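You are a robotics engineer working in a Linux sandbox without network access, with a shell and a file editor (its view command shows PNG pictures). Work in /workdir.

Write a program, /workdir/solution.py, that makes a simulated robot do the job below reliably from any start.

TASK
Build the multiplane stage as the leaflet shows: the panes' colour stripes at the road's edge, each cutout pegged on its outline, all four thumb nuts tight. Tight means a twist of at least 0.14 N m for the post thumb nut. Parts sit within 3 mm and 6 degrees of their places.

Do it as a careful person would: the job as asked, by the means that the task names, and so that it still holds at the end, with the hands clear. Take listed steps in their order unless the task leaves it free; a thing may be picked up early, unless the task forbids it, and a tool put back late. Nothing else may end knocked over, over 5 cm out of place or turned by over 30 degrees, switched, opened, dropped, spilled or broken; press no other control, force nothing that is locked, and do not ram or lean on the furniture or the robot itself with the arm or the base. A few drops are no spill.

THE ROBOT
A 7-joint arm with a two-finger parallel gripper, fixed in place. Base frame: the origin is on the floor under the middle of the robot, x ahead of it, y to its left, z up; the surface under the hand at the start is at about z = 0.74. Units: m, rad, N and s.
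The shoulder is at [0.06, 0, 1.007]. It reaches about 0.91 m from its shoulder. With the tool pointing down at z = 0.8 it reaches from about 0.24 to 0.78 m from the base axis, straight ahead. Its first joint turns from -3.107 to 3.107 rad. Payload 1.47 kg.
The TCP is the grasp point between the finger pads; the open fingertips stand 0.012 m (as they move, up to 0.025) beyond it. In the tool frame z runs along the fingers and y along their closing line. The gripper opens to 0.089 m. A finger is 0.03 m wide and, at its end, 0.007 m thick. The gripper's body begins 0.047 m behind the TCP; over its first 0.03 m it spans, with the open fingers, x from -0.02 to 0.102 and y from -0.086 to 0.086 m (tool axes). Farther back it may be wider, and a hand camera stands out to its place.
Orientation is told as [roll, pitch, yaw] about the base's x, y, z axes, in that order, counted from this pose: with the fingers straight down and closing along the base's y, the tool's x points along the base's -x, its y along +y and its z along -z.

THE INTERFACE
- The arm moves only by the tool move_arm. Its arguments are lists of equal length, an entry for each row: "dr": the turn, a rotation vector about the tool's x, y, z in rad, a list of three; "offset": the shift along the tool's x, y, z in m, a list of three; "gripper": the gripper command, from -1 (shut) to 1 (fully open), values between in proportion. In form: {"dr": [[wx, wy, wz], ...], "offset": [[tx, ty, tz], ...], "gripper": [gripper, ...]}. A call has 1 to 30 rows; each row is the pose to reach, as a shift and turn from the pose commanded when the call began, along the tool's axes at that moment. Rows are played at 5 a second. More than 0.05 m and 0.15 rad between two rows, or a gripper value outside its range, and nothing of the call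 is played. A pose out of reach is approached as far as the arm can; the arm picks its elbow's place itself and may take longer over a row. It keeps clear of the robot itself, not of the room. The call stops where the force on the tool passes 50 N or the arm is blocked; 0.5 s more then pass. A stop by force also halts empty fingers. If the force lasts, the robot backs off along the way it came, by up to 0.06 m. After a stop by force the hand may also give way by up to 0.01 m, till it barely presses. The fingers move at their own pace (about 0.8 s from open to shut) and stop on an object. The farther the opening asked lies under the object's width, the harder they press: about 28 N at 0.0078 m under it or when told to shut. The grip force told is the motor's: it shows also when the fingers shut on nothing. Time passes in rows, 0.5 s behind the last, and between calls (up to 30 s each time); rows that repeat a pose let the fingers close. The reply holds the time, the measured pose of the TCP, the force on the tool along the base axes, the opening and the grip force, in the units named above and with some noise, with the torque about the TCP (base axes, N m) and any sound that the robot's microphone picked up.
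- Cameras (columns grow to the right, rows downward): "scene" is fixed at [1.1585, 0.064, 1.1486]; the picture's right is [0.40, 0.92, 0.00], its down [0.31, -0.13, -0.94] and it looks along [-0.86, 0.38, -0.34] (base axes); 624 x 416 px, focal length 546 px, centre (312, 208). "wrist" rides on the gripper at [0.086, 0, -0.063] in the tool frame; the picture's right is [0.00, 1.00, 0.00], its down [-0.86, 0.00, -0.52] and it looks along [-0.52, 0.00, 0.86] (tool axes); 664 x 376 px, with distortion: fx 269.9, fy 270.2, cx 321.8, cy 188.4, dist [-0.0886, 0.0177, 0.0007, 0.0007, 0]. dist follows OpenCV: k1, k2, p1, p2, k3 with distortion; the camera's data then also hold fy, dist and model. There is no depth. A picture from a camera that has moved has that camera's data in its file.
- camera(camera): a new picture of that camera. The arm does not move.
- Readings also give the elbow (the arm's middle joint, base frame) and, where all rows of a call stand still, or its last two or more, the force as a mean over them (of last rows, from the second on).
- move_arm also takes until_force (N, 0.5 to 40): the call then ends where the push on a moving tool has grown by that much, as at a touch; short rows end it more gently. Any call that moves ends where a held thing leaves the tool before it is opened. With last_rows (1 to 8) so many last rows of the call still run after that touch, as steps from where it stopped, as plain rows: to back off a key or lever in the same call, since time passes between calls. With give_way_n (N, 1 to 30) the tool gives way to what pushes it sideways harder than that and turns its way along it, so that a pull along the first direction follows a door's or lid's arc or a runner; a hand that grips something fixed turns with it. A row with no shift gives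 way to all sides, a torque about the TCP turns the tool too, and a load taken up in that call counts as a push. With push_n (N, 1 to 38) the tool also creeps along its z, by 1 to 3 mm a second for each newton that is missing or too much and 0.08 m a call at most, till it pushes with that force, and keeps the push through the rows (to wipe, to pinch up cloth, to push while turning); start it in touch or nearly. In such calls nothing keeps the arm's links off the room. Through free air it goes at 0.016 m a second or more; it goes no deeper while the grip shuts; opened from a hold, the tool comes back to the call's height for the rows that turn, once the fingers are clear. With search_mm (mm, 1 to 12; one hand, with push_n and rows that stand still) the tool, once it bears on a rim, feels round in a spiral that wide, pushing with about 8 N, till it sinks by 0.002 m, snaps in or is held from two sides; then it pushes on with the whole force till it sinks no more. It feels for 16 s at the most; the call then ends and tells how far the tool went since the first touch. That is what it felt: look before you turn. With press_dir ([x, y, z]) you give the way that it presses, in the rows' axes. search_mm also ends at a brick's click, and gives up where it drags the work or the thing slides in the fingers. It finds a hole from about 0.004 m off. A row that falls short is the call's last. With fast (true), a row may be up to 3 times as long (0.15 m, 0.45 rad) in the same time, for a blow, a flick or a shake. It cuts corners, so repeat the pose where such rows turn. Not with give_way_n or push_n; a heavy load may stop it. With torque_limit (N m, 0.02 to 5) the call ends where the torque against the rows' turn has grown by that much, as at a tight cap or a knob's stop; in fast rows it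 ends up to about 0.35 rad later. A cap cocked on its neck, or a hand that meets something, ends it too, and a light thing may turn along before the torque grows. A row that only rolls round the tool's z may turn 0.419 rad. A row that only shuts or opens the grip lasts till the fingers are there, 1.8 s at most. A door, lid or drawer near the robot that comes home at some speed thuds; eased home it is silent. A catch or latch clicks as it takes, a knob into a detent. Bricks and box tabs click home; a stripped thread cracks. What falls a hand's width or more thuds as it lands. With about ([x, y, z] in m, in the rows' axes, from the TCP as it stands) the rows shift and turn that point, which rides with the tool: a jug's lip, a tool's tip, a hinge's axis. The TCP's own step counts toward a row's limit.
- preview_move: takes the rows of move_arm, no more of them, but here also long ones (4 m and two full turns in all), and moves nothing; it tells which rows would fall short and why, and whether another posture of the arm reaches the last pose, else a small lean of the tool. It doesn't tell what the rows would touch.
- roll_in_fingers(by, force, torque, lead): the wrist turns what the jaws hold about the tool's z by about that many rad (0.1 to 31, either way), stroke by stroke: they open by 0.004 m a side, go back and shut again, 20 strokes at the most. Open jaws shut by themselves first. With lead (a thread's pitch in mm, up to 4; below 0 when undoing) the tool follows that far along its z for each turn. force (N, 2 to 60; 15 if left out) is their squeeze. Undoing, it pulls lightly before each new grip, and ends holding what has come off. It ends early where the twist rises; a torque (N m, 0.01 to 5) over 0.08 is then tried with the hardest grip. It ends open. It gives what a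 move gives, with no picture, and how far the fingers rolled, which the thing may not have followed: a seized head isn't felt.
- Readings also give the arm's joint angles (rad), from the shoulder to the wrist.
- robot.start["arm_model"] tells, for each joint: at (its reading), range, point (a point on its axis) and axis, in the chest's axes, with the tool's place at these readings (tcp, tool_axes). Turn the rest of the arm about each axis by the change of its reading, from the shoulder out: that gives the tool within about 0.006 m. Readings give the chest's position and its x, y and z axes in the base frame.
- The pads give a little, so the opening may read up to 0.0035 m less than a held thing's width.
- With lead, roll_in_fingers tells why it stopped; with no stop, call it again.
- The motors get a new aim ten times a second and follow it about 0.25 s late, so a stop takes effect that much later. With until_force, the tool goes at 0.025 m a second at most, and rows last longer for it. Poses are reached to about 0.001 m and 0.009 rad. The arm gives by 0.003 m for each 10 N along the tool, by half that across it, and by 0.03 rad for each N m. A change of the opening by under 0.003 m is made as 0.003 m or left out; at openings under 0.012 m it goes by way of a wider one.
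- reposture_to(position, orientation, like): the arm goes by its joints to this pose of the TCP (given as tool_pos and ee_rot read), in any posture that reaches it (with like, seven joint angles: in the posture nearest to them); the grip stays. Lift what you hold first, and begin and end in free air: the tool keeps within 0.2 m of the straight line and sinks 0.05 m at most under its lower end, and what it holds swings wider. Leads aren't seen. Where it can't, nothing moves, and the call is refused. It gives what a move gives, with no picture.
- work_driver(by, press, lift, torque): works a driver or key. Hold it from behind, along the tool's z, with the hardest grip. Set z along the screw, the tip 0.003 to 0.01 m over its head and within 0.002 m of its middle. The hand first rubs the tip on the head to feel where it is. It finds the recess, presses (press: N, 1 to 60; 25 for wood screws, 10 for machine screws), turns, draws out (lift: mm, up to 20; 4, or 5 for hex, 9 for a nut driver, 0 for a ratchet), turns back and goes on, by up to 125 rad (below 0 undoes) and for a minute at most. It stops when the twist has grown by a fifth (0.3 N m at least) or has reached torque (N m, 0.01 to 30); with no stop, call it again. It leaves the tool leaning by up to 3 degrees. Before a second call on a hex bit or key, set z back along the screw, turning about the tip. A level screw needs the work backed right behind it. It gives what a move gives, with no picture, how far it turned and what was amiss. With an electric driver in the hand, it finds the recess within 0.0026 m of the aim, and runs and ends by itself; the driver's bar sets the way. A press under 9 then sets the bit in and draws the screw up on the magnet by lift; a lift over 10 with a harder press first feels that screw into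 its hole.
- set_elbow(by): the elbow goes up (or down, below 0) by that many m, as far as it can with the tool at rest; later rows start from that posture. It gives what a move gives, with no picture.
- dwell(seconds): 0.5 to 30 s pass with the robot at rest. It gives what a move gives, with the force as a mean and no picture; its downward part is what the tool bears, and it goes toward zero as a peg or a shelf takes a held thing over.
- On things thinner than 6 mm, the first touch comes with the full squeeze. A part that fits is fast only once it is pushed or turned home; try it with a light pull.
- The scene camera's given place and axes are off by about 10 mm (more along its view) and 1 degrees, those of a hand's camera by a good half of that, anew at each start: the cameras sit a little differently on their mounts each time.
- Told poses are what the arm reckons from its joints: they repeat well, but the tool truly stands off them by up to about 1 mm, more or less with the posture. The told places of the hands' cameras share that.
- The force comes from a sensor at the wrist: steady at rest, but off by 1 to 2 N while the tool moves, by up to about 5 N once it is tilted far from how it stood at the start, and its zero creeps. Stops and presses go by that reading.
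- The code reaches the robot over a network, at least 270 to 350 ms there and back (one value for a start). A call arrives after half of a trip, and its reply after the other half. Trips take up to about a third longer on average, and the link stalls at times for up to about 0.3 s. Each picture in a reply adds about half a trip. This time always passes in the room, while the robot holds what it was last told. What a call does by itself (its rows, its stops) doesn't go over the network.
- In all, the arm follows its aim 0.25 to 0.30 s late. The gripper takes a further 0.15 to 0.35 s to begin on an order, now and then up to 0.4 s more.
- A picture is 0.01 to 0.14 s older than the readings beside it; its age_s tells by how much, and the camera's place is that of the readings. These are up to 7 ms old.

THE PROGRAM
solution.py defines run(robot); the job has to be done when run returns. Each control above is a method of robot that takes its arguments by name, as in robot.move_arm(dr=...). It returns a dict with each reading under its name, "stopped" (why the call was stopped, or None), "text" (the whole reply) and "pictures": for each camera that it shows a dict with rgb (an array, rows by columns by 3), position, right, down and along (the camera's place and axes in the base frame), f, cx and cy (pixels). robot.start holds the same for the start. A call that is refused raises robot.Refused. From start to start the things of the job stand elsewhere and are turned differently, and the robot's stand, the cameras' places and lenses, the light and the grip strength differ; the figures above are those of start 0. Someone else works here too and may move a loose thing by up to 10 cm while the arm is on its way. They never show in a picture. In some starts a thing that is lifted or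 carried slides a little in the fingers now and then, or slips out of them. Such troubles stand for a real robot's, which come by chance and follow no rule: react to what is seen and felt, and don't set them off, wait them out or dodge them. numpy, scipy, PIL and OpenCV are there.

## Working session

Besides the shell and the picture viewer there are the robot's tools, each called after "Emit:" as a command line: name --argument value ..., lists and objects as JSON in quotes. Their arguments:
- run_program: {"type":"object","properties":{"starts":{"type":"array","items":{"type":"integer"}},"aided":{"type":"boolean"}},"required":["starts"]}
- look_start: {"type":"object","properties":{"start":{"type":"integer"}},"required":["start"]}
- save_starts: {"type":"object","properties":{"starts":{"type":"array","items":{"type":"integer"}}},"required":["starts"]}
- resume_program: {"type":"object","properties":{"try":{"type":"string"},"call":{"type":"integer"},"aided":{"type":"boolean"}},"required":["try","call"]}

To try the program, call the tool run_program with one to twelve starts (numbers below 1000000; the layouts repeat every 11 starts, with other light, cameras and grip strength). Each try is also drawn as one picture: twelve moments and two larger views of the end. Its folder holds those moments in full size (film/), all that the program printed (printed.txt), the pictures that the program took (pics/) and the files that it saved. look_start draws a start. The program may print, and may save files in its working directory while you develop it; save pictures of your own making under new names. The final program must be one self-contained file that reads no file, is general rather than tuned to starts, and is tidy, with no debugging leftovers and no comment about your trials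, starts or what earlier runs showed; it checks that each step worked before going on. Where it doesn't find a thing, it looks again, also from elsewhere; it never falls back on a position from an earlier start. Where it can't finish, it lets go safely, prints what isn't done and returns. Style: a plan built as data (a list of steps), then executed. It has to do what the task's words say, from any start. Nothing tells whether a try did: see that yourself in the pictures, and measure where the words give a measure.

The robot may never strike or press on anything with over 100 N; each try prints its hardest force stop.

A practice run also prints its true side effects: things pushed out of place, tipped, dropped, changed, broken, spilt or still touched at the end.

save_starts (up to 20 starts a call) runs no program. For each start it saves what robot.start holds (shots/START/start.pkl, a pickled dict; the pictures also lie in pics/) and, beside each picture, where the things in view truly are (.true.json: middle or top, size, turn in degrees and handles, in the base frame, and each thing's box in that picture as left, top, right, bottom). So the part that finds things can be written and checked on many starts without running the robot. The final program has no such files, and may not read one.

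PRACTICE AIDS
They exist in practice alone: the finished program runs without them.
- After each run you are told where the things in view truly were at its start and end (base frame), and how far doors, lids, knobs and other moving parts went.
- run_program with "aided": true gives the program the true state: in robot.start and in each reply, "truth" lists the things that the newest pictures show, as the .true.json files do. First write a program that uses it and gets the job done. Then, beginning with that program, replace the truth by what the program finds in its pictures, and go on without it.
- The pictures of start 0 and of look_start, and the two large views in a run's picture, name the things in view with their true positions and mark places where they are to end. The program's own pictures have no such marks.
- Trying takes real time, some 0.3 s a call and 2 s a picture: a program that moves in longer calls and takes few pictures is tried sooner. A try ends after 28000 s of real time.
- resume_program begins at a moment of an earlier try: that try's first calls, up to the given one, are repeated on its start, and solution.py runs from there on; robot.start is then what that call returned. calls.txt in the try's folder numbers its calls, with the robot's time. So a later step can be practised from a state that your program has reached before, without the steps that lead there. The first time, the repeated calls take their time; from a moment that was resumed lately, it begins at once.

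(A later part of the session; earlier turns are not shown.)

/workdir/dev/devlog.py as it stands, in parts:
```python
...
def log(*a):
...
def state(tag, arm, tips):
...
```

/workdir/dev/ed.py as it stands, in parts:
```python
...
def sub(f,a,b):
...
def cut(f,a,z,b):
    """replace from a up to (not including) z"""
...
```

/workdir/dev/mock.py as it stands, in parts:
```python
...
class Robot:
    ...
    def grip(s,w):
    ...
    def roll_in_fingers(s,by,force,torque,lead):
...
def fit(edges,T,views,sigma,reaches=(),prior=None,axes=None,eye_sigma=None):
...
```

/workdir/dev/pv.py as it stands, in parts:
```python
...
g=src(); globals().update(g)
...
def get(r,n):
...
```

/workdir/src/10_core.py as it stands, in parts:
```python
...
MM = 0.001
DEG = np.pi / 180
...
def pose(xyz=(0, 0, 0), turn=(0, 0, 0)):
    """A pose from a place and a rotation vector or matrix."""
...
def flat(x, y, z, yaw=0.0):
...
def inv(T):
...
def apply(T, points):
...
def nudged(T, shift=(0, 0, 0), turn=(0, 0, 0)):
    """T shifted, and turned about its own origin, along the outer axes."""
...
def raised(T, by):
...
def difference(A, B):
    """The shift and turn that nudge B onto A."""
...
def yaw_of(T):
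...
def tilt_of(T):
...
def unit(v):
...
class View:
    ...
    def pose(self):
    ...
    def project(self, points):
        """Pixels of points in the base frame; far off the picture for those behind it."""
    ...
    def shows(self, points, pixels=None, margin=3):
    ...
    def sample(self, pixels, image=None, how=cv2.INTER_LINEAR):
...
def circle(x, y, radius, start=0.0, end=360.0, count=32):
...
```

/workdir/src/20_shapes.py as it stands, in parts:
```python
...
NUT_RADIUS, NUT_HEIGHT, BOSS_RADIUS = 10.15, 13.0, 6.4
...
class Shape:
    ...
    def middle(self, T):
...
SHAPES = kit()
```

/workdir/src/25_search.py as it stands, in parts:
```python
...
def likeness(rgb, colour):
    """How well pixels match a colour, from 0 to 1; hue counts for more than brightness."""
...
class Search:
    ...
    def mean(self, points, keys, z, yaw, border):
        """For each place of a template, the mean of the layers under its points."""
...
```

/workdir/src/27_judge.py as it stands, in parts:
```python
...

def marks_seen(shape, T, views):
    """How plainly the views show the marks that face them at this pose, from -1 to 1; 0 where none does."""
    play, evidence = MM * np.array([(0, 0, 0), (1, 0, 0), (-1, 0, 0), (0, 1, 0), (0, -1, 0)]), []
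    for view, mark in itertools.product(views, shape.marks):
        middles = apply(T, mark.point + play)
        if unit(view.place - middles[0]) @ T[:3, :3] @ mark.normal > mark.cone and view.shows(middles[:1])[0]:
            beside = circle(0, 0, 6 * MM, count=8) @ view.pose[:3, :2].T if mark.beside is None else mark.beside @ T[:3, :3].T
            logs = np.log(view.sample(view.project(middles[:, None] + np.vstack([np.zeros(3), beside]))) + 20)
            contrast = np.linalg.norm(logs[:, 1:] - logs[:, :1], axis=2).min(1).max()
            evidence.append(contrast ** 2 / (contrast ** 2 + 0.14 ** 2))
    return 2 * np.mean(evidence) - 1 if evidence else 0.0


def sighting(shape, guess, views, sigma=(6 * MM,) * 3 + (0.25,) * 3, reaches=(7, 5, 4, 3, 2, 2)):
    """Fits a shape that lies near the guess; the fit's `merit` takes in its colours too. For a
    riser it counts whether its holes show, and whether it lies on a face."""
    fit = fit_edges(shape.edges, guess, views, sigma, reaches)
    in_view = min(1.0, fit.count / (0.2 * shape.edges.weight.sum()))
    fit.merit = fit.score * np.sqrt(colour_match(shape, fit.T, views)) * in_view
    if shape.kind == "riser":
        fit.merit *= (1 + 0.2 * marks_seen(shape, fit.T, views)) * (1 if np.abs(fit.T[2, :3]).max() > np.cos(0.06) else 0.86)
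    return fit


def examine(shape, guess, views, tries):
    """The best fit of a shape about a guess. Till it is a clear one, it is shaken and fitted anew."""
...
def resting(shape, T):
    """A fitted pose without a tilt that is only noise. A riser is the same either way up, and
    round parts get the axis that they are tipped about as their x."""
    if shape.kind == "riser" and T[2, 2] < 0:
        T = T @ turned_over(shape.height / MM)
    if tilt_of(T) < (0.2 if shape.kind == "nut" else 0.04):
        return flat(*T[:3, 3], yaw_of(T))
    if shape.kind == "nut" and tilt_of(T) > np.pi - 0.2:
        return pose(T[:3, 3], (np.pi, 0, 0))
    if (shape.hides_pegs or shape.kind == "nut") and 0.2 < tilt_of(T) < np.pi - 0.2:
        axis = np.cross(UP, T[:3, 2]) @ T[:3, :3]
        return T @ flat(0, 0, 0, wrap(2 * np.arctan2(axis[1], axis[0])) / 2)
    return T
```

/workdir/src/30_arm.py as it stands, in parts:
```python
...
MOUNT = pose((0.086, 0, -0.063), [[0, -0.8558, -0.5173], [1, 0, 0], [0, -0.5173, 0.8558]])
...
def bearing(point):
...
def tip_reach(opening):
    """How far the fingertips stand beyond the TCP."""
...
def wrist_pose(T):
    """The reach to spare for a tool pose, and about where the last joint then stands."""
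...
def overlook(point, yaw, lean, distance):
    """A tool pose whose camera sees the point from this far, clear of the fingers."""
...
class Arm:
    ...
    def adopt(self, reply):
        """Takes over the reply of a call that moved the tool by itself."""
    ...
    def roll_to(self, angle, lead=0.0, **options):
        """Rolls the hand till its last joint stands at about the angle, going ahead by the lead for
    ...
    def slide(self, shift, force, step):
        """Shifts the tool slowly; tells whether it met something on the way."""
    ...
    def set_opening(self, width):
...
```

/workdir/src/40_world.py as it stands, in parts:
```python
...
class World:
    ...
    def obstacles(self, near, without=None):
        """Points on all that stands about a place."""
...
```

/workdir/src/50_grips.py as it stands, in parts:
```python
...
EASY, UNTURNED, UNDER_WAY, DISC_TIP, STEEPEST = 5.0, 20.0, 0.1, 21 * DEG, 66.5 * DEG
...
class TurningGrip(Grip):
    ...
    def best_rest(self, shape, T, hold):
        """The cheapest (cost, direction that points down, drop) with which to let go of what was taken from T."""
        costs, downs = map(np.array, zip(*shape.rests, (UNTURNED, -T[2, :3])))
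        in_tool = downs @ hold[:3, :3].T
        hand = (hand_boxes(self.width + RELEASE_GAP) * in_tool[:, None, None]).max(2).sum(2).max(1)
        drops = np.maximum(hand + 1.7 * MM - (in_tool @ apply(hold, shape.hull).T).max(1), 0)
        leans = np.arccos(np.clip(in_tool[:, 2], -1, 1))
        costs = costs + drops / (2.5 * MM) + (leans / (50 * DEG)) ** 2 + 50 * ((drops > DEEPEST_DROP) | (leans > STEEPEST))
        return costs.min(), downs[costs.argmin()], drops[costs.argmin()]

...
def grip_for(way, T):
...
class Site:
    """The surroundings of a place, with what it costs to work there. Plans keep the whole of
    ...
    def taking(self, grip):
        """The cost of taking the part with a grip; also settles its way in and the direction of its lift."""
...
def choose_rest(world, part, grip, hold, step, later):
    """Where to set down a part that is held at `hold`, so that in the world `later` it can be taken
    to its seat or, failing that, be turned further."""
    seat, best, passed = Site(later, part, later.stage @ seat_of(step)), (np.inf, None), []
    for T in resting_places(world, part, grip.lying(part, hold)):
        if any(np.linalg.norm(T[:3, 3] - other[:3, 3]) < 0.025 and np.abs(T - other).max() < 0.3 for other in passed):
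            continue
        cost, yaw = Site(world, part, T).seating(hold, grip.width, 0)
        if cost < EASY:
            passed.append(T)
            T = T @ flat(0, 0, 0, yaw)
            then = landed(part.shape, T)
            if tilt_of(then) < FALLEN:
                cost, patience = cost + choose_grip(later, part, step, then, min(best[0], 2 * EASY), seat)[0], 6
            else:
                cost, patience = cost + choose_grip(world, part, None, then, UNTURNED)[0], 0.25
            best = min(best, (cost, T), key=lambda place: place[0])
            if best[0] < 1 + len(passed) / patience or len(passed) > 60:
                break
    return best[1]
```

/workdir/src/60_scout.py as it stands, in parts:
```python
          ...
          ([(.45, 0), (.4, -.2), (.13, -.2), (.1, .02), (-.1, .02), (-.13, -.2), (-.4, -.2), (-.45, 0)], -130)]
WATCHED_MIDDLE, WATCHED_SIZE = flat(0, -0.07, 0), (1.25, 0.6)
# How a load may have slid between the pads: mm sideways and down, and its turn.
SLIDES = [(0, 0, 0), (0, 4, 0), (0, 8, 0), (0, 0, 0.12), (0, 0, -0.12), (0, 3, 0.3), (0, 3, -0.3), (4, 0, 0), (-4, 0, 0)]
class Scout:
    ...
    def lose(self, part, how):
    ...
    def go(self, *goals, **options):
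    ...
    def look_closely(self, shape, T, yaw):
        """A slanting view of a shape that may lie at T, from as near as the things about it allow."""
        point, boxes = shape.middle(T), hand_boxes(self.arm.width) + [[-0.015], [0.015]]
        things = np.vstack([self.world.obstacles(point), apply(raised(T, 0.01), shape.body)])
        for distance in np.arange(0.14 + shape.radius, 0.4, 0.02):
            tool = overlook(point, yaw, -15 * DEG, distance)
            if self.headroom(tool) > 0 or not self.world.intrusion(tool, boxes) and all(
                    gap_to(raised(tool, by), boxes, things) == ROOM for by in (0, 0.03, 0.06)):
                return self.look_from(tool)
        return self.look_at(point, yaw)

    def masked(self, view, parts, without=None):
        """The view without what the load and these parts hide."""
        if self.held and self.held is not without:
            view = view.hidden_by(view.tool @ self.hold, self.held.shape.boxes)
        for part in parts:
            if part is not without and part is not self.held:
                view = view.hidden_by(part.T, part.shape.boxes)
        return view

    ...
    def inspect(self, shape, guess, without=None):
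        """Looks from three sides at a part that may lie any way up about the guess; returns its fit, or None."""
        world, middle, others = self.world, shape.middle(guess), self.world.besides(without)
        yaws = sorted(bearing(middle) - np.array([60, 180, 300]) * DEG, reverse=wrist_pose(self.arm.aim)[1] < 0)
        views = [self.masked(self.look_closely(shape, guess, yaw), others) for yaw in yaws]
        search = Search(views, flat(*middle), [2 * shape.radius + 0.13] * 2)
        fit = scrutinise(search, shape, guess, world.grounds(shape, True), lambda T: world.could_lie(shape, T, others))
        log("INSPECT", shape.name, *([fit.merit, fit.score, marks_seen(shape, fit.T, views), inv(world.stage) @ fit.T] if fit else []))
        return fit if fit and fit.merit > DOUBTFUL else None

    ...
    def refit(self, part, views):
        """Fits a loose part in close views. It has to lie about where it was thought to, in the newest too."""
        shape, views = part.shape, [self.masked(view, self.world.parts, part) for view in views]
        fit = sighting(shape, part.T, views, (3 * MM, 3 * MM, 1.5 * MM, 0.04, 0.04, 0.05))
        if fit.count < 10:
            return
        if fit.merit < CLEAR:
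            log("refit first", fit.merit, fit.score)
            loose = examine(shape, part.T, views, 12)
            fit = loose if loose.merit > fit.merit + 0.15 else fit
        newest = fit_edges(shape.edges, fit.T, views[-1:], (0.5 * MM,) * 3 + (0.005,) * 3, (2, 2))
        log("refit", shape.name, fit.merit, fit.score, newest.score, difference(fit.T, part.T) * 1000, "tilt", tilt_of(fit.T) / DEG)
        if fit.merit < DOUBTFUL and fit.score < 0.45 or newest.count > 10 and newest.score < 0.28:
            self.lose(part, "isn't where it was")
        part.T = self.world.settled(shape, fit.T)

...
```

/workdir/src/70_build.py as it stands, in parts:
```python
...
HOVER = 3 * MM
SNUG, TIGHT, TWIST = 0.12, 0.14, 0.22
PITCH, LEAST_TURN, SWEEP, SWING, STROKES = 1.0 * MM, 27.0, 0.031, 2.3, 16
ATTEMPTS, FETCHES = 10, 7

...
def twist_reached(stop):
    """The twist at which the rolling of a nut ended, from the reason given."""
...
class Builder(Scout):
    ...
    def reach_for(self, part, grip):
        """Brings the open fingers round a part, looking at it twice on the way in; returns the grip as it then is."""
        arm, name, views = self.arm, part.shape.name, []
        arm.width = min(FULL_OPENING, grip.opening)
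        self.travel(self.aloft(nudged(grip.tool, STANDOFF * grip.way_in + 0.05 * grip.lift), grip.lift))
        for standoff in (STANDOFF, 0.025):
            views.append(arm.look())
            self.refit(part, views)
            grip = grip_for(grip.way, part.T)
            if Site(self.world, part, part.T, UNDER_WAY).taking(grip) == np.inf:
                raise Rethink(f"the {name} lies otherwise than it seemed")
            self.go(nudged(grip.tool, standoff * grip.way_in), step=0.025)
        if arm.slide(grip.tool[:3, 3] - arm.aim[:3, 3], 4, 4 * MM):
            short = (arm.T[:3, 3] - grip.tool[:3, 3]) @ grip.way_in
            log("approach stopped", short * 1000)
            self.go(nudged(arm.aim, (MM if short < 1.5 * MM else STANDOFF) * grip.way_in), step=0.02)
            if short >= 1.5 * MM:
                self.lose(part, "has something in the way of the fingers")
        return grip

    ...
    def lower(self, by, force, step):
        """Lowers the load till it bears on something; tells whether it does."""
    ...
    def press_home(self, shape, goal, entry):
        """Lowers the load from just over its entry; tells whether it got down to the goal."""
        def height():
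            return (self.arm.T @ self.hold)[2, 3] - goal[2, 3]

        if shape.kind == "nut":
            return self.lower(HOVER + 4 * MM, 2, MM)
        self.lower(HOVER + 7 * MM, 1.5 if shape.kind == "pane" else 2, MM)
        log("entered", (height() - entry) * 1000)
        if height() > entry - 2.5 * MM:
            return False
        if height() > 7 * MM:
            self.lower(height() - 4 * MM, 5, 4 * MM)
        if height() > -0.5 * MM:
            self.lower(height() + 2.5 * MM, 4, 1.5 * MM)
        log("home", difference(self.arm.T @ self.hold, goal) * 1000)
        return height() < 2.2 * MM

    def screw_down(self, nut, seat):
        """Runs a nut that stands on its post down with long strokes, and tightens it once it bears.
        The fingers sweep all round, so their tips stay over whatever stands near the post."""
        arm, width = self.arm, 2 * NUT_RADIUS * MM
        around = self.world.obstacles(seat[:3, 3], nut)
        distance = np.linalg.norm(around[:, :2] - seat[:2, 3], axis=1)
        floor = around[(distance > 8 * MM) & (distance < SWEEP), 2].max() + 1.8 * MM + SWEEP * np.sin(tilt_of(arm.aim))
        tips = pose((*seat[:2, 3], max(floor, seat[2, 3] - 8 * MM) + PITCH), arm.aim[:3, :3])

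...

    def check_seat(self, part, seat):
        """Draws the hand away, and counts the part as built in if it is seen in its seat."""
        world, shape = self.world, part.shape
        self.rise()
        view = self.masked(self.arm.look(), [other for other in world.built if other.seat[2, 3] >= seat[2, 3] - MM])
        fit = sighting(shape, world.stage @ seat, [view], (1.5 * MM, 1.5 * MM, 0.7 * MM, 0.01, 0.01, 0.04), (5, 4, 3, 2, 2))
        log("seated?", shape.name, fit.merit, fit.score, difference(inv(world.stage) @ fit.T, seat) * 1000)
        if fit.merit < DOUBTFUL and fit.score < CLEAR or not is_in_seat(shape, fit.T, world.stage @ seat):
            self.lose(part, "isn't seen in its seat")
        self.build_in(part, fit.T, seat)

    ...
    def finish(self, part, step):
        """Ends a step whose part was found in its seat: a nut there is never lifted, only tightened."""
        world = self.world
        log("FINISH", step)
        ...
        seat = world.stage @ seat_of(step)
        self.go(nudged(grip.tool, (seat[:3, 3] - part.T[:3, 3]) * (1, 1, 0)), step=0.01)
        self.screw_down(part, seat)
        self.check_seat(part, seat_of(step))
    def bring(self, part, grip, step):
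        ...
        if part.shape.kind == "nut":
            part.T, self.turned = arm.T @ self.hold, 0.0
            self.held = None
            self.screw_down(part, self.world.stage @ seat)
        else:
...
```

```bash
cd /workdir/dev; cat ed.py; cat > /tmp/e.py <<'E'
from ed import *
sub('70','''PITCH, LEAST_TURN, SWEEP, SWING, STROKES = 1.0 * MM, 27.0, 0.031, 2.3, 16
''','''PITCH, FREE_TURN, SWEEP, SWING, TWISTS = 1.0 * MM, 30.0, 0.031, 2.3, 14
''')
sub('70','''            return self.lower(HOVER + 4 * MM, 2, MM)
''','''            self.lower(HOVER + 7 * MM, 2, MM)
            log("nut at", height() * 1000)
            return self.start_thread()
''')
cut('70','    def screw_down(self, nut, seat):','    def check_seat(','''    # ---- screwing

    def start_thread(self):
        """Gives the nut in the fingers a first turn on its post; tells whether a light pull then finds it fast."""
        arm = self.arm
        self.turned = arm.roll_to(SWING, PITCH, torque_limit=SNUG)
        top = arm.aim[2, 3] + 5 * MM
        fast = all(arm.slide((0, 0, top - arm.aim[2, 3]), 3, MM) for _ in range(2))
        log("pulled", self.turned, fast, (arm.T[2, 3] - top) * 1000 + 5, np.array(arm.reading["ft_force"]))
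        return fast

    def regrip(self, tips, angle):
        """Takes a nut on its post anew, with the last joint at the angle; tells whether the fingers have it."""
        arm, width = self.arm, 2 * NUT_RADIUS * MM
        arm.set_opening(width + 8 * MM)
        self.go(raised(arm.aim, 2 * MM))
        arm.roll_to(angle)
        tool = tips @ flat(0, 0, -tip_reach(width), yaw_of(inv(tips) @ arm.T))
        self.go(raised(tool, 2 * MM), tool, step=0.01)
        arm.set_opening(0)
        state("shut", arm, tips)  # dev
        return abs(arm.opening - width) < 4 * MM

    def screw_down(self, nut, seat):
        """Runs a nut down its post with long strokes and then tightens it. The fingers sweep all round, so
        their tips stay over what stands near the post. Where that leaves them little of the nut, a twist
        counts only if it is reached while that thing is in the gap between them, and can't have caused it."""
        arm, axes = self.arm, self.arm.aim[:3, :3]
        around = self.world.obstacles(seat[:3, 3], nut)
        distance = np.linalg.norm(around[:, :2] - seat[:2, 3], axis=1)
        neighbour = around[np.argmax(np.where((distance > 8 * MM) & (distance < SWEEP), around[:, 2] - 0.05 * distance, 0))]
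        floor, deepest = neighbour[2] + SWEEP * np.sin(tilt_of(arm.aim)), seat[2, 3] - 7 * MM

        def tips(clearance):
            return pose((*seat[:2, 3], max(floor + clearance, deepest)), axes)

        log("SCREW", (nut.T[2, 3] - seat[2, 3]) * 1000, (floor - seat[2, 3]) * 1000, tilt_of(arm.aim) / DEG)
        while self.turned < FREE_TURN and self.regrip(tips(2.6 * MM), -SWING):
            self.turned += arm.roll_to(SWING, PITCH, torque_limit=SNUG)
            state("rolled %.1f" % self.turned, arm, tips(2.6 * MM))  # dev
            if arm.reading["stopped"]:
                break
        x, y, _ = (neighbour - seat[:3, 3]) @ arm.T[:3, :3]
        crowded = neighbour[2] > deepest
        start = (arm.roll + np.arctan2(y, x) + SWING) % np.pi - SWING if crowded else -1.0
        clearances = [1.4 * MM, 0.9 * MM, 0.4 * MM]
        for _ in range(TWISTS):
            while clearances and not self.regrip(tips(clearances[0]), start):
                clearances.pop(0)
            if not clearances:
                break
            start_read = arm.roll
            reply = arm.adopt(arm.robot.roll_in_fingers(by=3, force=15, torque=TWIST, lead=PITCH / MM))
            arm.width = arm.opening
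            state("tightened %.1f" % reply["fingers rolled"], arm, tips(clearances[0]))  # dev
            if twist_reached(reply["stopped"] or "") >= 1.2 * TIGHT and not (crowded and abs(arm.roll - start_read) > 0.45):
                return
        arm.set_opening(2 * NUT_RADIUS * MM + 8 * MM)
        self.lose(nut, "doesn't get tight")

''')
sub('70','''        self.go(nudged(grip.tool, (seat[:3, 3] - part.T[:3, 3]) * (1, 1, 0)), step=0.01)
''','''        self.go(nudged(grip.tool, (*(seat[:2, 3] - part.T[:2, 3]), 0.01)), step=0.01)
''')
sub('70','''            part.T, self.turned = arm.T @ self.hold, 0.0
            self.held = None
''','''            part.T, self.held = arm.T @ self.hold, None
''')
sub('70','''            grip = grip_for(grip.way, part.T)
            if Site(self.world, part, part.T, UNDER_WAY).taking(grip) == np.inf:
''','''            before, grip = grip.tool, grip_for(grip.way, part.T)
            turn = np.linalg.norm(difference(grip.tool, before)[3:])
            if turn > 0.8 or Site(self.world, part, part.T, UNDER_WAY).taking(grip) == np.inf:
''')
# turning: a rest that is no better than the present posture is no progress
sub('50','''        costs, downs = map(np.array, zip(*shape.rests, (UNTURNED, -T[2, :3])))
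''','''        costs, downs = map(np.array, zip(*shape.rests, (UNTURNED, -T[2, :3])))
        present = costs[downs @ -T[2, :3] > np.cos(0.2)].min()
        costs = np.where((costs > present - 1) & (costs > 4), UNTURNED, costs)
''')
sub('50','''then, UNTURNED)[0], 0.25''','''then, UNTURNED)[0], 0.7''')
sub('27','''    if shape.kind == "nut" and tilt_of(T) > np.pi - 0.2:
        return pose(T[:3, 3], (np.pi, 0, 0))
''','''    if shape.kind == "nut" and tilt_of(T) > np.pi - 0.2:
        return pose(T[:3, 3], (np.pi, 0, 0))
    if shape.kind == "nut" and abs(T[2, 2]) < 0.12:
        T = nudged(T, turn=np.cross(T[:3, 2], unit(T[:3, 2] * (1, 1, 0))))
''')
sub('60','''            loose = examine(shape, part.T, views, 12)
''','''            loose = max([examine(shape, part.T, views, 12)] + [sighting(shape, fit.T @ twin, views) for twin in shape.twins],
                        key=lambda fit: fit.merit)
''')
sub('60','''        yaws = sorted(bearing(middle) - np.array([60, 180, 300]) * DEG, reverse=wrist_pose(self.arm.aim)[1] < 0)
''','''        yaws = self.open_sides(middle)
        yaws = sorted([yaws[0], yaws[len(yaws) // 2], yaws[-1]], reverse=wrist_pose(self.arm.aim)[1] < 0)
''')
sub('60','''    def masked(self''','''    def open_sides(self, point):
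        """The hand's yaws from which what is built doesn't hide a point; all of them, if there are few such."""
        yaws = bearing(point) - np.arange(60, 301, 30) * DEG
        stack = cKDTree(np.vstack([apply(self.world.stage, SHAPES["base"].body)] + [part.points for part in self.world.built]))
        sights = [np.linspace(point, apply(overlook(point, yaw, SLANT, 0.2), MOUNT[:3, 3]), 50)[4:] for yaw in yaws]
        clear = np.array([stack.query(sight)[0].min() > 5 * MM for sight in sights])
        return yaws[clear] if clear.sum() > 2 else yaws

    def masked(self''')
sub('60','overlook(point, yaw, -15 * DEG, distance)','overlook(point, yaw, SLANT, distance)')
sub('60','''WATCHED_MIDDLE, WATCHED_SIZE = flat(0, -0.07, 0), (1.25, 0.6)
''','''WATCHED_MIDDLE, WATCHED_SIZE, SLANT = flat(0, -0.07, 0), (1.25, 0.6), -15 * DEG
''')
E
cp /tmp/e.py e_tmp.py; python e_tmp.py; sed -n 1,14p ../src/25_search.py; sed -n 88,135p ../src/20_shapes.py; grep -n "twins" ../src/20_shapes.py
```

```text
import glob
def sub(f,a,b):
    f=glob.glob(f'/workdir/src/{f}*')[0]; t=open(f).read(); assert t.count(a)==1,(f,a,t.count(a)); open(f,'w').write(t.replace(a,b))
def cut(f,a,z,b):
    """replace from a up to (not including) z"""
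    f=glob.glob(f'/workdir/src/{f}*')[0]; t=open(f).read(); assert t.count(a)==1,(f,a,t.count(a)); i=t.index(a); j=t.index(z,i+1) if z else len(t); open(f,'w').write(t[:i]+b+t[j:])


# ---------------------------------------------------------------- searching pictures

PALETTE = {
    "sky": [(185, 218, 238), (215, 235, 248)], "hill": [(179, 201, 154)], "road": [(156, 155, 156)],
    "mat": [(97, 127, 110)], "hole": [(20, 14, 6), (48, 42, 34)],
    "wood": [(223, 186, 139), (248, 212, 152)], "brown": [(144, 107, 84)], "black": [(62, 61, 61), (98, 96, 96)],
    "yellow": [(245, 215, 62), (200, 170, 38), (240, 232, 128)],
    "white": [(241, 241, 236)], "green": [(92, 154, 96), (56, 118, 52)], "red": [(195, 69, 64), (160, 42, 40)],
    "orange": [(237, 145, 71), (205, 112, 36)], "cream": [(236, 226, 204)], "blue": [(62, 108, 178), (100, 135, 180)],
    "purple": [(132, 90, 171)], "brass": [(125, 100, 38), (198, 160, 68), (240, 222, 125), (245, 243, 210)]}
CELL, LEVEL, DIRECTIONS = 3 * MM, 6 * MM, 8

class Shape:
    """A kind of part: its edges, its body, its coloured spots, and its grasps from above. `folds`
    tells at how many yaws it looks the same, and `boxes` hold what can't be seen through.

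    For a part that has fallen: it may lie with any of `downs` pointing down, of which `face_up`
    leave its face on top. Its `marks` tell a pose from its look-alike `twins`. Held by one of its
    `handles`, it can be turned and let go with one of the `rests` down, each at a cost."""

    def __init__(self, name, kind, height, edges, body, spots, grasps, folds=1):
        self.name, self.kind, self.height = name, kind, height * MM
        self.edges, self.body, self.grasps, self.folds = edges, body, grasps, folds
        self.spot_colours, self.spots, self.spot_normals = map(np.array, zip(*spots))
        self.radius = np.linalg.norm(body[:, :2], axis=1).max()
        self.hides_pegs = kind == "cutout" and folds > 1
        self.bounds = self.boxes = np.array([[body.min(0), body.max(0)]])
        self.hull = body[ConvexHull(body).vertices]
        self.face_up = self.downs = [-UP]
        self.marks, self.twins, self.handles, self.rests = [], [], [], []

    def middle(self, T):
        return apply(T, self.bounds[0].mean(0))

    def holds_within(self, points, depth):
        """Which of the points, in the shape's frame, lie so deep inside its outline."""
        sides = ConvexHull(self.hull[:, :2]).equations
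        return (np.abs(points[:, 2] + self.height / 2) < self.height / 2 - depth) & ((points[:, :2] @ sides[:, :2].T + sides[:, 2]).max(1) < -depth)

    def upper_spots(self, T):
        """The places and colours of the spots that look up at this pose."""
        upper = self.spot_normals @ T[2, :3] > 0.5
        return apply(T, self.spots[upper]), self.spot_colours[upper]

    def lying(self, down):
        """The pose in which the shape rests on the plane z = 0 with this of its directions down."""
        T = pose(turn=unit(np.cross(down, -UP) + (0, 1e-9, 0)) * np.arccos(np.clip(-down[2], -1, 1)))
        return raised(T, -apply(T, self.hull)[:, 2].min())


def base_shape():
    x = np.linspace(-63, 63, 43)
    edges = Edges().marking(np.c_[x, -13.85 + 4.1 * np.sin((x + 15.1) * 2 * np.pi / 101.4)], 0, closed=False)
    edges.marking([(-63, -25.4), (63, -25.4)], 0, closed=False, spacing=3)
    edges.marking([(65.1, -23), (65.1, 58.2), (-65.1, 58.2), (-65.1, -23)], 0, closed=False, spacing=3)
    for middle in np.arange(-2, 3) * 26.1 - 0.55:
        edges.marking([(middle - 6, -47.3), (middle + 6, -47.3)], 0, BRIGHT_LINE, closed=False)
        for side in (-1, 1):
            end = middle + side * 7.3
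            edges.marking([(end, -47.3 - side * 0.3), (end, -47.3 + side * 0.3)], 0, BRIGHT_INSIDE, closed=False)
93:    leave its face on top. Its `marks` tell a pose from its look-alike `twins`. Held by one of its
105:        self.marks, self.twins, self.handles, self.rests = [], [], [], []
158:    shape.twins = [middle @ pose(turn=(0, turn * DEG, 0)) @ inv(middle) for turn in (90, -90)]
181:    shape.twins = [turned_over(CUTOUT_THICKNESS)]
184:        shape.twins = [T @ flat(0, 0, 0, yaw * DEG) for T in shape.twins + [np.eye(4)] for yaw in range(0, 180, 15)]
228:    shape.twins = [turned_over(10), turned_over(NUT_HEIGHT)]
```

```bash
cd /workdir/dev; export OMP_NUM_THREADS=1; cat > t_iso.py <<'E'
from wa import *
import re
g['PALETTE']['ochre']=[(125,100,38),(198,160,68),(160,120,30),(215,175,70)]
def share(shape,T,views):
    out=[]
    for v in views:
        ring=shape.middle(T)+circle(0,0,1.6*shape.radius,count=16)@v.pose[:3,:2].T
        px=v.project(ring); out+=list(likeness(v.sample(px[None])[0],'ochre')[v.shows(ring,px)])
    return np.mean(out) if out else -1
for s in (77,78,79,80,81,84,86,87):
    run='021_start%d'%s; res=[]
    for l in open('../runs/%s/log.txt'%run):
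        m=re.match(r'\s*\d+ p(\d+) INSPECT (thumb nut|sun) ([\d.]+) ([\d.]+) \S+ <(\S+) (\S+) (\S+) y(\S+) t(\S+)>',l)
        if m and float(m[3])>0.33:
            n=int(m[1]); vs=[get(run,k)[0] for k in (n-2,n-1,n)]; st=get(run,n)[1]['stage']
            x,y,z,yaw,t=map(float,m.groups()[4:]); sh=SHAPES[m[2]]
            T=st@flat(x*MM,y*MM,z*MM,yaw*DEG)@pose(turn=(t*DEG,0,0))
            res.append('%s(%d,%d)%.2f:%.2f'%(m[2][0],x,y,float(m[3]),share(sh,T,vs)))
    print(s,' '.join(res[:22]))
E
python t_iso.py
```

```text
77 t(147,-81)0.58:0.00 t(-170,-93)0.57:0.00 t(-115,-70)0.61:0.00 t(-215,-81)0.58:0.00 t(165,-164)0.60:0.00 s(146,22)0.81:0.00 t(144,-80)0.61:0.00
78 t(22,-181)0.57:0.00 t(186,-79)0.55:0.00 t(-148,-120)0.47:0.00 s(145,7)0.83:0.01 t(160,-77)0.45:0.14 t(537,119)0.47:0.77 t(532,102)0.38:0.49 t(544,122)0.54:0.79 t(544,123)0.56:0.82 t(544,112)0.57:0.39 t(542,110)0.58:0.41 t(544,112)0.59:0.42 t(542,111)0.59:0.41 t(542,121)0.54:0.85 t(528,105)0.45:0.71 t(539,122)0.56:0.80 t(505,110)0.38:0.75 t(160,-77)0.45:0.09 t(527,101)0.47:0.40
79 t(-143,44)0.60:0.00 t(144,-44)0.62:0.00 t(-61,-167)0.53:0.00 s(198,-59)0.89:0.00 t(-59,-37)0.55:0.10 t(168,-162)0.54:0.00 t(-163,22)0.50:0.02 t(-17,-23)0.33:0.04 t(149,-80)0.50:0.06 t(149,-81)0.53:0.12 t(149,-81)0.51:0.06 t(155,-62)0.55:0.11 t(148,-81)0.55:0.08 t(-164,-59)0.55:0.09 t(159,-84)0.45:0.05 t(157,-88)0.45:0.09 t(-169,-68)0.59:0.00
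80 t(26,-174)0.58:0.00 t(105,-161)0.57:0.00 t(39,-95)0.49:0.00 t(-137,-74)0.53:0.00 s(157,-49)0.87:0.00 t(29,-91)0.67:0.09 t(-109,84)0.52:0.13 t(29,-91)0.63:0.12 t(23,-85)0.37:0.16 t(26,-88)0.39:0.15 t(-107,94)0.47:0.11 t(70,-88)0.61:0.00 t(-108,96)0.41:0.26 t(-107,96)0.42:0.21 t(-106,96)0.45:0.26 t(5,-7)0.45:0.00 t(-106,96)0.46:0.25 t(-32,-15)0.41:0.01 t(-103,97)0.53:0.20 t(-108,84)0.53:0.18 t(-106,87)0.40:0.18 t(-107,94)0.45:0.25
81 t(115,-146)0.57:0.00 t(30,-160)0.60:0.00 t(-68,-161)0.58:0.00 t(126,72)0.62:0.00 s(204,23)0.78:0.02 s(278,-31)0.88:0.00 s(228,0)0.87:0.00 t(137,37)0.45:0.00 t(531,104)0.36:0.58 t(23,-9)0.36:0.00 t(-162,-71)0.51:0.13 t(157,-67)0.51:0.15 t(157,-68)0.48:0.11 t(-160,-72)0.52:0.09 t(-160,-73)0.55:0.08 t(-234,-32)0.61:0.00 t(74,-47)0.57:0.01 t(74,-47)0.55:0.00 t(74,-47)0.55:0.00 t(488,113)0.37:0.52 t(74,-47)0.52:0.00 t(74,-47)0.56:0.02
84 t(-140,-89)0.56:0.00 t(-65,-164)0.55:0.00 t(31,-162)0.59:0.00 t(-53,-210)0.56:0.00 s(193,-62)0.83:0.00 s(145,-47)0.90:0.00 t(55,-187)0.42:0.03 t(-13,-21)0.36:0.05 t(-150,-70)0.52:0.08 t(-149,-70)0.49:0.08 t(-151,-69)0.57:0.06 t(-157,-68)0.51:0.08 t(-158,-69)0.65:0.00 t(74,-48)0.61:0.00 t(74,-47)0.62:0.01 t(74,-48)0.57:0.01 t(74,-48)0.59:0.01 t(74,-48)0.60:0.01 t(74,-48)0.60:0.01 t(74,-48)0.58:0.01 t(74,-48)0.59:0.01 t(74,-48)0.60:0.01
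86 t(30,-164)0.51:0.00 t(139,-74)0.57:0.00 t(-164,-68)0.48:0.00 t(87,-155)0.50:0.00 s(-45,-92)0.77:0.00 t(-188,-91)0.47:0.00 t(81,-10)0.40:0.00 t(137,-143)0.42:0.07 t(-152,-74)0.42:0.06 t(154,-82)0.46:0.04 t(-164,-71)0.58:0.00 t(-43,55)0.35:0.07 t(-42,55)0.39:0.09 t(-42,55)0.39:0.02 t(161,-80)0.47:0.07 t(-159,-63)0.59:0.00 t(-158,-63)0.58:0.00
87 t(-143,9)0.57:0.00 t(-62,-171)0.54:0.00 t(-143,-56)0.58:0.00 t(-137,69)0.62:0.00 s(147,-49)0.85:0.00 s(7,19)0.68:0.00 s(257,-53)0.89:0.00 t(71,116)0.59:0.14 t(531,117)0.48:0.87 t(73,47)0.61:0.01 t(66,106)0.51:0.06 t(489,95)0.49:0.78 t(476,83)0.49:0.44 t(133,-110)0.51:0.07 t(133,-107)0.60:0.00 t(503,88)0.52:0.86 t(447,106)0.53:0.50 t(484,108)0.50:0.79 t(509,92)0.49:0.73 t(497,98)0.49:0.78 t(501,112)0.41:0.86 t(491,95)0.53:0.84
```

```bash
cd /workdir/dev; export OMP_NUM_THREADS=1; cat > e_tmp.py <<'E'
from ed import *
sub('25','''(240, 222, 125), (245, 243, 210)]}''','''(240, 222, 125), (245, 243, 210)],
    "ochre": [(125, 100, 38), (160, 120, 30), (198, 160, 68), (215, 175, 70)]}''')
sub('27','''def marks_seen(''','''def ochre_round(shape, T, views):
    """How much of what the views show round the shape is ochre, from 0 to 1."""
    shares = [0.0]
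    for view in views:
        ring = shape.middle(T) + circle(0, 0, 1.6 * shape.radius, count=16) @ view.pose[:3, :2].T
        pixels = view.project(ring)
        shares += list(likeness(view.sample(pixels[None])[0], "ochre")[view.shows(ring, pixels)])
    return np.mean(shares)


def marks_seen(''')
sub('27','''For a
    riser it counts whether its holes show, and whether it lies on a face."""''','''For a
    riser it counts whether its holes show, and whether it lies on a face. The round yellow parts have
    to stand out from what is round them."""''')
sub('27','''else 0.86)
''','''else 0.86)
    if shape.kind == "nut" or shape.hides_pegs:
        fit.merit *= np.clip(1.25 - 1.8 * ochre_round(shape, fit.T, views), 0, 1)
''')
E
python e_tmp.py; cat t_re.py; cat mock.py | head -120
```

```text
"""t_re.py run n last shape : candidates of a shape in the survey that ends at picture `last`"""
from wa import *
import time
run,n,last,name=sys.argv[1],int(sys.argv[2]),int(sys.argv[3]),sys.argv[4]; tidy=len(sys.argv)>5
w=world_at(run,n,last); sh=SHAPES[name]
if tidy: w.parts=[p for p in w.parts if p.shape is not sh and p.shape.radius>=sh.radius]
else: w.parts=[p for p in w.parts if p.shape is not sh or p.seat is not None]
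V=survey_views(run,last)
for p in w.built: V=[v.hidden_by(p.T,p.shape.boxes) for v in V]
se=Search(V,w.stage@WATCHED_MIDDLE,WATCHED_SIZE); t=time.time(); seen=[]
for k,f in enumerate(candidates(se,sh,sh.face_up if tidy else sh.downs,w.grounds(sh,not tidy),lambda T:w.could_lie(sh,T,w.parts) and not overlaps(sh,T,seen))):
    print(run,name,'%.2f'%f.merit,desc(inv(w.stage)@f.T),round(time.time()-t)); seen.append(Part(sh,f.T))
    if k==4: break
"""mock.py layout seed slip : control flow on a kinematic robot with true perception"""
from data import *
import time,traceback
g=src(); exec(open('devlog.py').read(),g); globals().update(g); desc=g['_fmt']
L,seed,slip=int(sys.argv[1]),int(sys.argv[2]),float(sys.argv[3]); rng=np.random.default_rng(seed)
d=load(g,22+L); res,mat=pickle.load(open(f'/workdir/tmp/sur{22+L}.pkl','rb')); V=[v for v in d['V'] if v.tag=='survey']
for v in V: v.image*=np.float32(334/mat.sum())
W=World(d['S']); W.parts=[Part(SHAPES[n],T) for n,Ts in res.items() for T in Ts]; S=W.stage
W.chart_ground(Search(V,S@WATCHED_MIDDLE,WATCHED_SIZE)); del V,d
os.makedirs(f'/workdir/tmp/m{L}_{seed}',exist_ok=True); os.chdir(f'/workdir/tmp/m{L}_{seed}'); open('log.txt','w')
gt=cKDTree(W.ground[:,:2])
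def ground(p): return W.ground[gt.query(p[:,:2])[1],2]
def sink(p): 
    pts=p.points; p.T=raised(p.T,-(pts[:,2]-ground(pts)).min())
def seat_near(p):
    for st in PLAN:
        if st.part==p.shape.name and np.linalg.norm((S@seat_of(st))[:2,3]-p.T[:2,3])<.003 and tilt_of(p.T)<.2: return S@seat_of(st)
def floor_gap(p):
    s=seat_near(p)
    if s is not None: return p.T[2,3]-s[2,3]-(.006 if p.shape.kind=='nut' else 0)
    pts=p.points
    if p.shape.kind=='pane' and np.linalg.norm(p.T[:2,3]-S[:2,3])<.03: return pts[:,2].min()-S[2,3]-.088
    return (pts[:,2]-ground(pts)).min()
def settle(p):
    if seat_near(p) is not None or p.shape.kind=='pane': p.T=raised(p.T,-floor_gap(p)); return
    sh=p.shape; down=-p.T[2,:3]; t=tilt_of(p.T)/DEG
    if sh.kind=='riser': opts=[s*e for e in np.eye(3) for s in (1,-1)]
    elif sh.kind=='nut': opts=[-UP] if t<62 else [UP] if t>118 else [unit(down*(1,1,0))]
    else: opts=sh.face_up if t<76 else [UP] if t>104 else [unit(down*(1,1,0))]
    new=max(opts,key=lambda o:o@down); a=p.T[:3,:3]@new; m=sh.middle(p.T)
    T=pose(m,unit(np.cross(a,-UP)+1e-12)*np.arccos(np.clip(-a[2],-1,1)))@pose(-m)@p.T; p.T=T; sink(p)
def drop(p):
    sh=p.shape; xy=apply(inv(S),p.T[:3,3])[:2]
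    for k in range(3000):
        q=xy+rng.normal(0,.02+k*3e-4,2)
        down={'pane':[-UP],'riser':[-UP]*2+slanted([90],[0]),'nut':[-UP]*7+[UP]+slanted([90],[0])*2,'cutout':sh.face_up[1:]*3+[UP]*3+slanted([90],[-90])}[sh.kind]
        p.T=S@flat(*q,0,rng.uniform(0,7))@sh.lying(down[rng.integers(len(down))]); sink(p); pts=p.points
        oth=np.vstack([apply(S,SHAPES['base'].body)]+[o.points for o in W.besides(p)]+([W.ground[W.ground[:,2]>MAT_Z+MM]] if sh.kind!='pane' else []))
        if cKDTree(oth[:,:2]).query(pts[:,:2])[0].min()>.004 and -.25<q[1]<.09: break
    g['log']('MOCK DROP',sh.name,inv(S)@p.T); R.drops+=1
class Robot:
    class Refused(Exception): pass
    def __init__(s):
        s.T=pose((.0325,.4981,1.0158),FINGERS_DOWN); s.op=.0888; s.clock=0; s.held=None; s.fuse=None; s.drops=0; s.hits=Counter(); s.turn={}; s.tw=0
        s.start=s.camera(); s.start['pictures']['scene']=s.start['pictures']['wrist']
    def reply(s,stop=None,text='',**k):
        return dict(clock=s.clock,tool_pos=list(s.T[:3,3]),ee_rot=list(Rotation.from_matrix(s.T[:3,:3]@FINGERS_DOWN).as_euler('xyz')),opening=s.op,ft_force=[0,0,0],ft_torque=(-s.T[:3,2]*s.tw).tolist(),grasp_force=0,stopped=stop,text=text+(stop or ''),
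                    **{'joint angles':[bearing(s.T[:3,3]-HAND_LENGTH*s.T[:3,2]),0,0,1.8,0,1.2,wrist_pose(s.T)[1]]},**k)
    def camera(s,camera=None):
        C=s.T@MOUNT; s.clock+=.5
        return s.reply(pictures={'wrist':dict(rgb=np.zeros((376,664,3),np.uint8),position=C[:3,3],right=C[:3,0],down=C[:3,1],along=C[:3,2],f=270.,cx=322,cy=188)})
    def dwell(s,seconds): return s.reply()
    def grip(s,w):
        if s.held and w>s.op+MM: p=s.held[0]; s.held=None; s.tw=0; p in s.turn or settle(p)
        if w<s.op and not s.held:
            b=g['_B']['b']; tip=apply(s.T,(0,0,.02)); want=b.world.failures[-1]
            cands=[p for p in W.parts if any(want[1].grasp is x for x in p.shape.grasps+p.shape.handles)]
            p=min(cands,key=lambda p:np.linalg.norm(p.points-tip,axis=1).min())
            if np.linalg.norm(p.points-tip,axis=1).min()<.02:
                way=want[1]
                if way.skew or way.roll: p.T=s.T@grip_for(way,p.T).holds[0]
                s.op=R.expect()-.0015; s.held=(p,inv(s.T)@p.T); s.fuse=int(rng.integers(4,30)) if rng.random()<slip and p not in s.turn else None; return
        if not s.held: s.op=w
    def expect(s): return g['_B']['b'].world.failures[-1][1].grasp.width
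    def move_arm(s,dr,offset,gripper,until_force=None,torque_limit=None):
        assert 1<=len(dr)<=30; T0=s.T; prev=T0; text=''; s.clock+=.9
        for r,o,gr in zip(dr,offset,gripper):
            T=T0@pose(o,r); e=difference(T,prev); prev=T; s.clock+=.2
            if np.linalg.norm(e[:3])>.0501 or np.linalg.norm(e[3:])>(.419 if np.hypot(*r[:2])+np.hypot(*o[:2])<1e-6 else .1501): raise s.Refused(str(e))
            s.grip((gr+1)/2*FULL_OPENING)
            if wrist_pose(T)[0]<-.002: T=drawn_in(T,0); text='out of reach'
            if torque_limit and s.held:
                p=s.held[0]; a=abs(yaw_of(inv(s.T)@T)); s.turn[p]=s.turn.get(p,0)+a; s.T=T; p.T=raised(p.T,-a/6000); s.held=(p,inv(T)@p.T)
                if s.turn[p]>36: s.tw=.2; return s.reply('torque')
                continue
            old=s.T; s.T=T
            if s.held:
                p=s.held[0]; p.T=T@s.held[1]; gap=floor_gap(p)
                if gap<-.0005 and T[2,3]<old[2,3]:
                    if not until_force: s.hits['ram '+p.shape.name]+=1; g['log']('MOCK RAM',p.shape.name,gap*1000); continue
                    s.T=raised(T,-gap); p.T=s.T@s.held[1]; return s.reply('touch')
                if s.fuse is not None and gap>.01:
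                    s.fuse-=1
                    if s.fuse<0 and seat_near(p) is None: s.held=None; s.op=0; drop(p); return s.reply('the held thing left the tool')
            if lowest(T,hand_boxes(s.op))<.87:
                for name,pts in [('base',apply(S,SHAPES['base'].body)),('ground',W.ground[np.abs(W.ground[:,:2]-T[:2,3]).max(1)<.1])]+[(p.shape.name,p.points) for p in W.parts if not(s.held and s.held[0] is p) and np.linalg.norm(p.T[:3,3]-T[:3,3])<.3]:
                    if gap_to(T,hand_boxes(s.op+.002)+[[.0005],[-.0005]],pts)==0: s.hits[name]+=1; g['log']('MOCK HIT',name)
        return s.reply(None,text)
    def roll_in_fingers(s,by,force,torque,lead):
        s.held=None; s.op=.03; s.clock+=10; s.tw=0
        return s.reply('the twist at the wrist rose to the torque asked for',**{'fingers rolled':1.})
R=Robot()
def fit(edges,T,views,sigma,reaches=(),prior=None,axes=None,eye_sigma=None):
    sh=[x for x in SHAPES.values() if x.edges is edges][0]; Ts=[S] if sh.kind=='base' else [p.T for p in W.parts if p.shape is sh]
    X=min(Ts,key=lambda X:np.linalg.norm(sh.middle(X)-sh.middle(T)))
    if np.linalg.norm(sh.middle(X)-sh.middle(T))>.02: return Fit(T,.1,200,0)
    eq=[X@flat(0,0,0,a) for a in ([0] if sh.folds==1 else [0,np.pi] if sh.kind=='riser' else [yaw_of(inv(X)@T)])]
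    if sh.kind=='riser': eq+=[E@turned_over(sh.height/MM) for E in eq]
    return Fit(min(eq,key=lambda E:np.linalg.norm(difference(E,T)[3:])),.8,200,0)
def find(self,shape,down,ground,count):
    assert down.shape==(3,) and .7<ground<.9
    return [(.5,T) for T in ([S] if shape.kind=='base' else [p.T for p in W.parts if p.shape is shape and not(R.held and R.held[0] is p)]) if (np.abs(apply(inv(self.frame),T[:3,3])[:2])<np.array(self.size)/2).all() and .745<ground<.758 and down[2]<-.999]
def chart_ground(w,search): w.ground,w.mat=W.ground,W.mat
class C:
    def __init__(s,*a): s.colours=np.ones((2,2,3))*111; s.shown=np.ones((2,2),bool)
g.update(fit_edges=fit,colour_match=lambda *a:.8,marks_seen=lambda *a:0.,Chart=C); Search.find=find; World.chart_ground=chart_ground
View.hidden_by=lambda s,T,b:s
g['dev_start']=lambda b:g['_B'].update(b=b)
print('L',L,'seed',seed,end=' ')
try: g['run'](R)
except Exception: traceback.print_exc(limit=-3)
print('   drops',R.drops,'hits',dict(R.hits),flush=True)
```

```bash
cd /workdir/dev; export OMP_NUM_THREADS=1; python - <<'E'
t=open('mock.py').read()
t=t.replace("""            old=s.T; s.T=T
""","""            if until_force and s.held and s.held[0] in s.turn and T[2,3]>s.T[2,3]: return s.reply('touch')
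            old=s.T; s.T=T
""").replace("marks_seen=lambda *a:0.,","marks_seen=lambda *a:0.,ochre_round=lambda *a:0.,")
open('mock.py','w').write(t)
E
(python mock.py 1 3 0.2 2>&1 | tail -5 | cut -c1-400) & (python t_re.py 021_start78 195 201 "thumb nut" 2>&1 | tail -5; python t_re.py 021_start87 315 321 "thumb nut" | tail -5); wait
```

```text
021_start78 thumb nut 0.49 <160.7 -77.0 -1.6 y7.1 t93.5> 15
021_start78 thumb nut 0.33 <548.1 -259.9 0.1 y168.1 t62.8> 15
021_start78 thumb nut 0.23 <-11.0 -28.7 101.1 y4.3 t87.2> 15
021_start87 thumb nut 0.51 <31.7 23.8 98.6 y-160.5 t86.2> 15
021_start87 thumb nut 0.31 <-592.9 -246.7 -14.8 y-4.9 t140.1> 15
021_start87 thumb nut 0.31 <-107.6 -116.0 4.7 y-43.9 t92.8> 15
021_start87 thumb nut 0.27 <-16.3 -3.6 100.4 y-94.0 t75.6> 15
021_start87 thumb nut 0.26 <-27.0 -20.0 98.8 y109.9 t94.0> 15
L 1 seed 3 The stage is built and its four nuts are tight.
t 1621 cpu 94 troubles ['the thumb nut slipped out of the fingers', 'the tree slipped out of the fingers', 'the low riser slipped out of the fingers', 'the low riser slipped out of the fingers']
   drops 4 hits {'base': 1}
```

```bash
cd /workdir; ls; wc -l src/*; ls runs | tail -15; grep -n "MOCK HIT" tmp/m1_3/log.txt | head
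```

```text
dev
pics
runs
shots
solution.py
src
start0
tmp
   301 src/10_core.py
   269 src/20_shapes.py
    37 src/22_plan.py
   108 src/25_search.py
   137 src/27_judge.py
   264 src/30_arm.py
   153 src/40_world.py
   260 src/50_grips.py
   282 src/60_scout.py
   426 src/70_build.py
  2237 total
020_start67
020_start68
020_start69
020_start76
021_start77
021_start78
021_start79
021_start80
021_start81
021_start82
021_start83
021_start84
021_start85
021_start86
021_start87
38:  91 p0 MOCK HIT base
```

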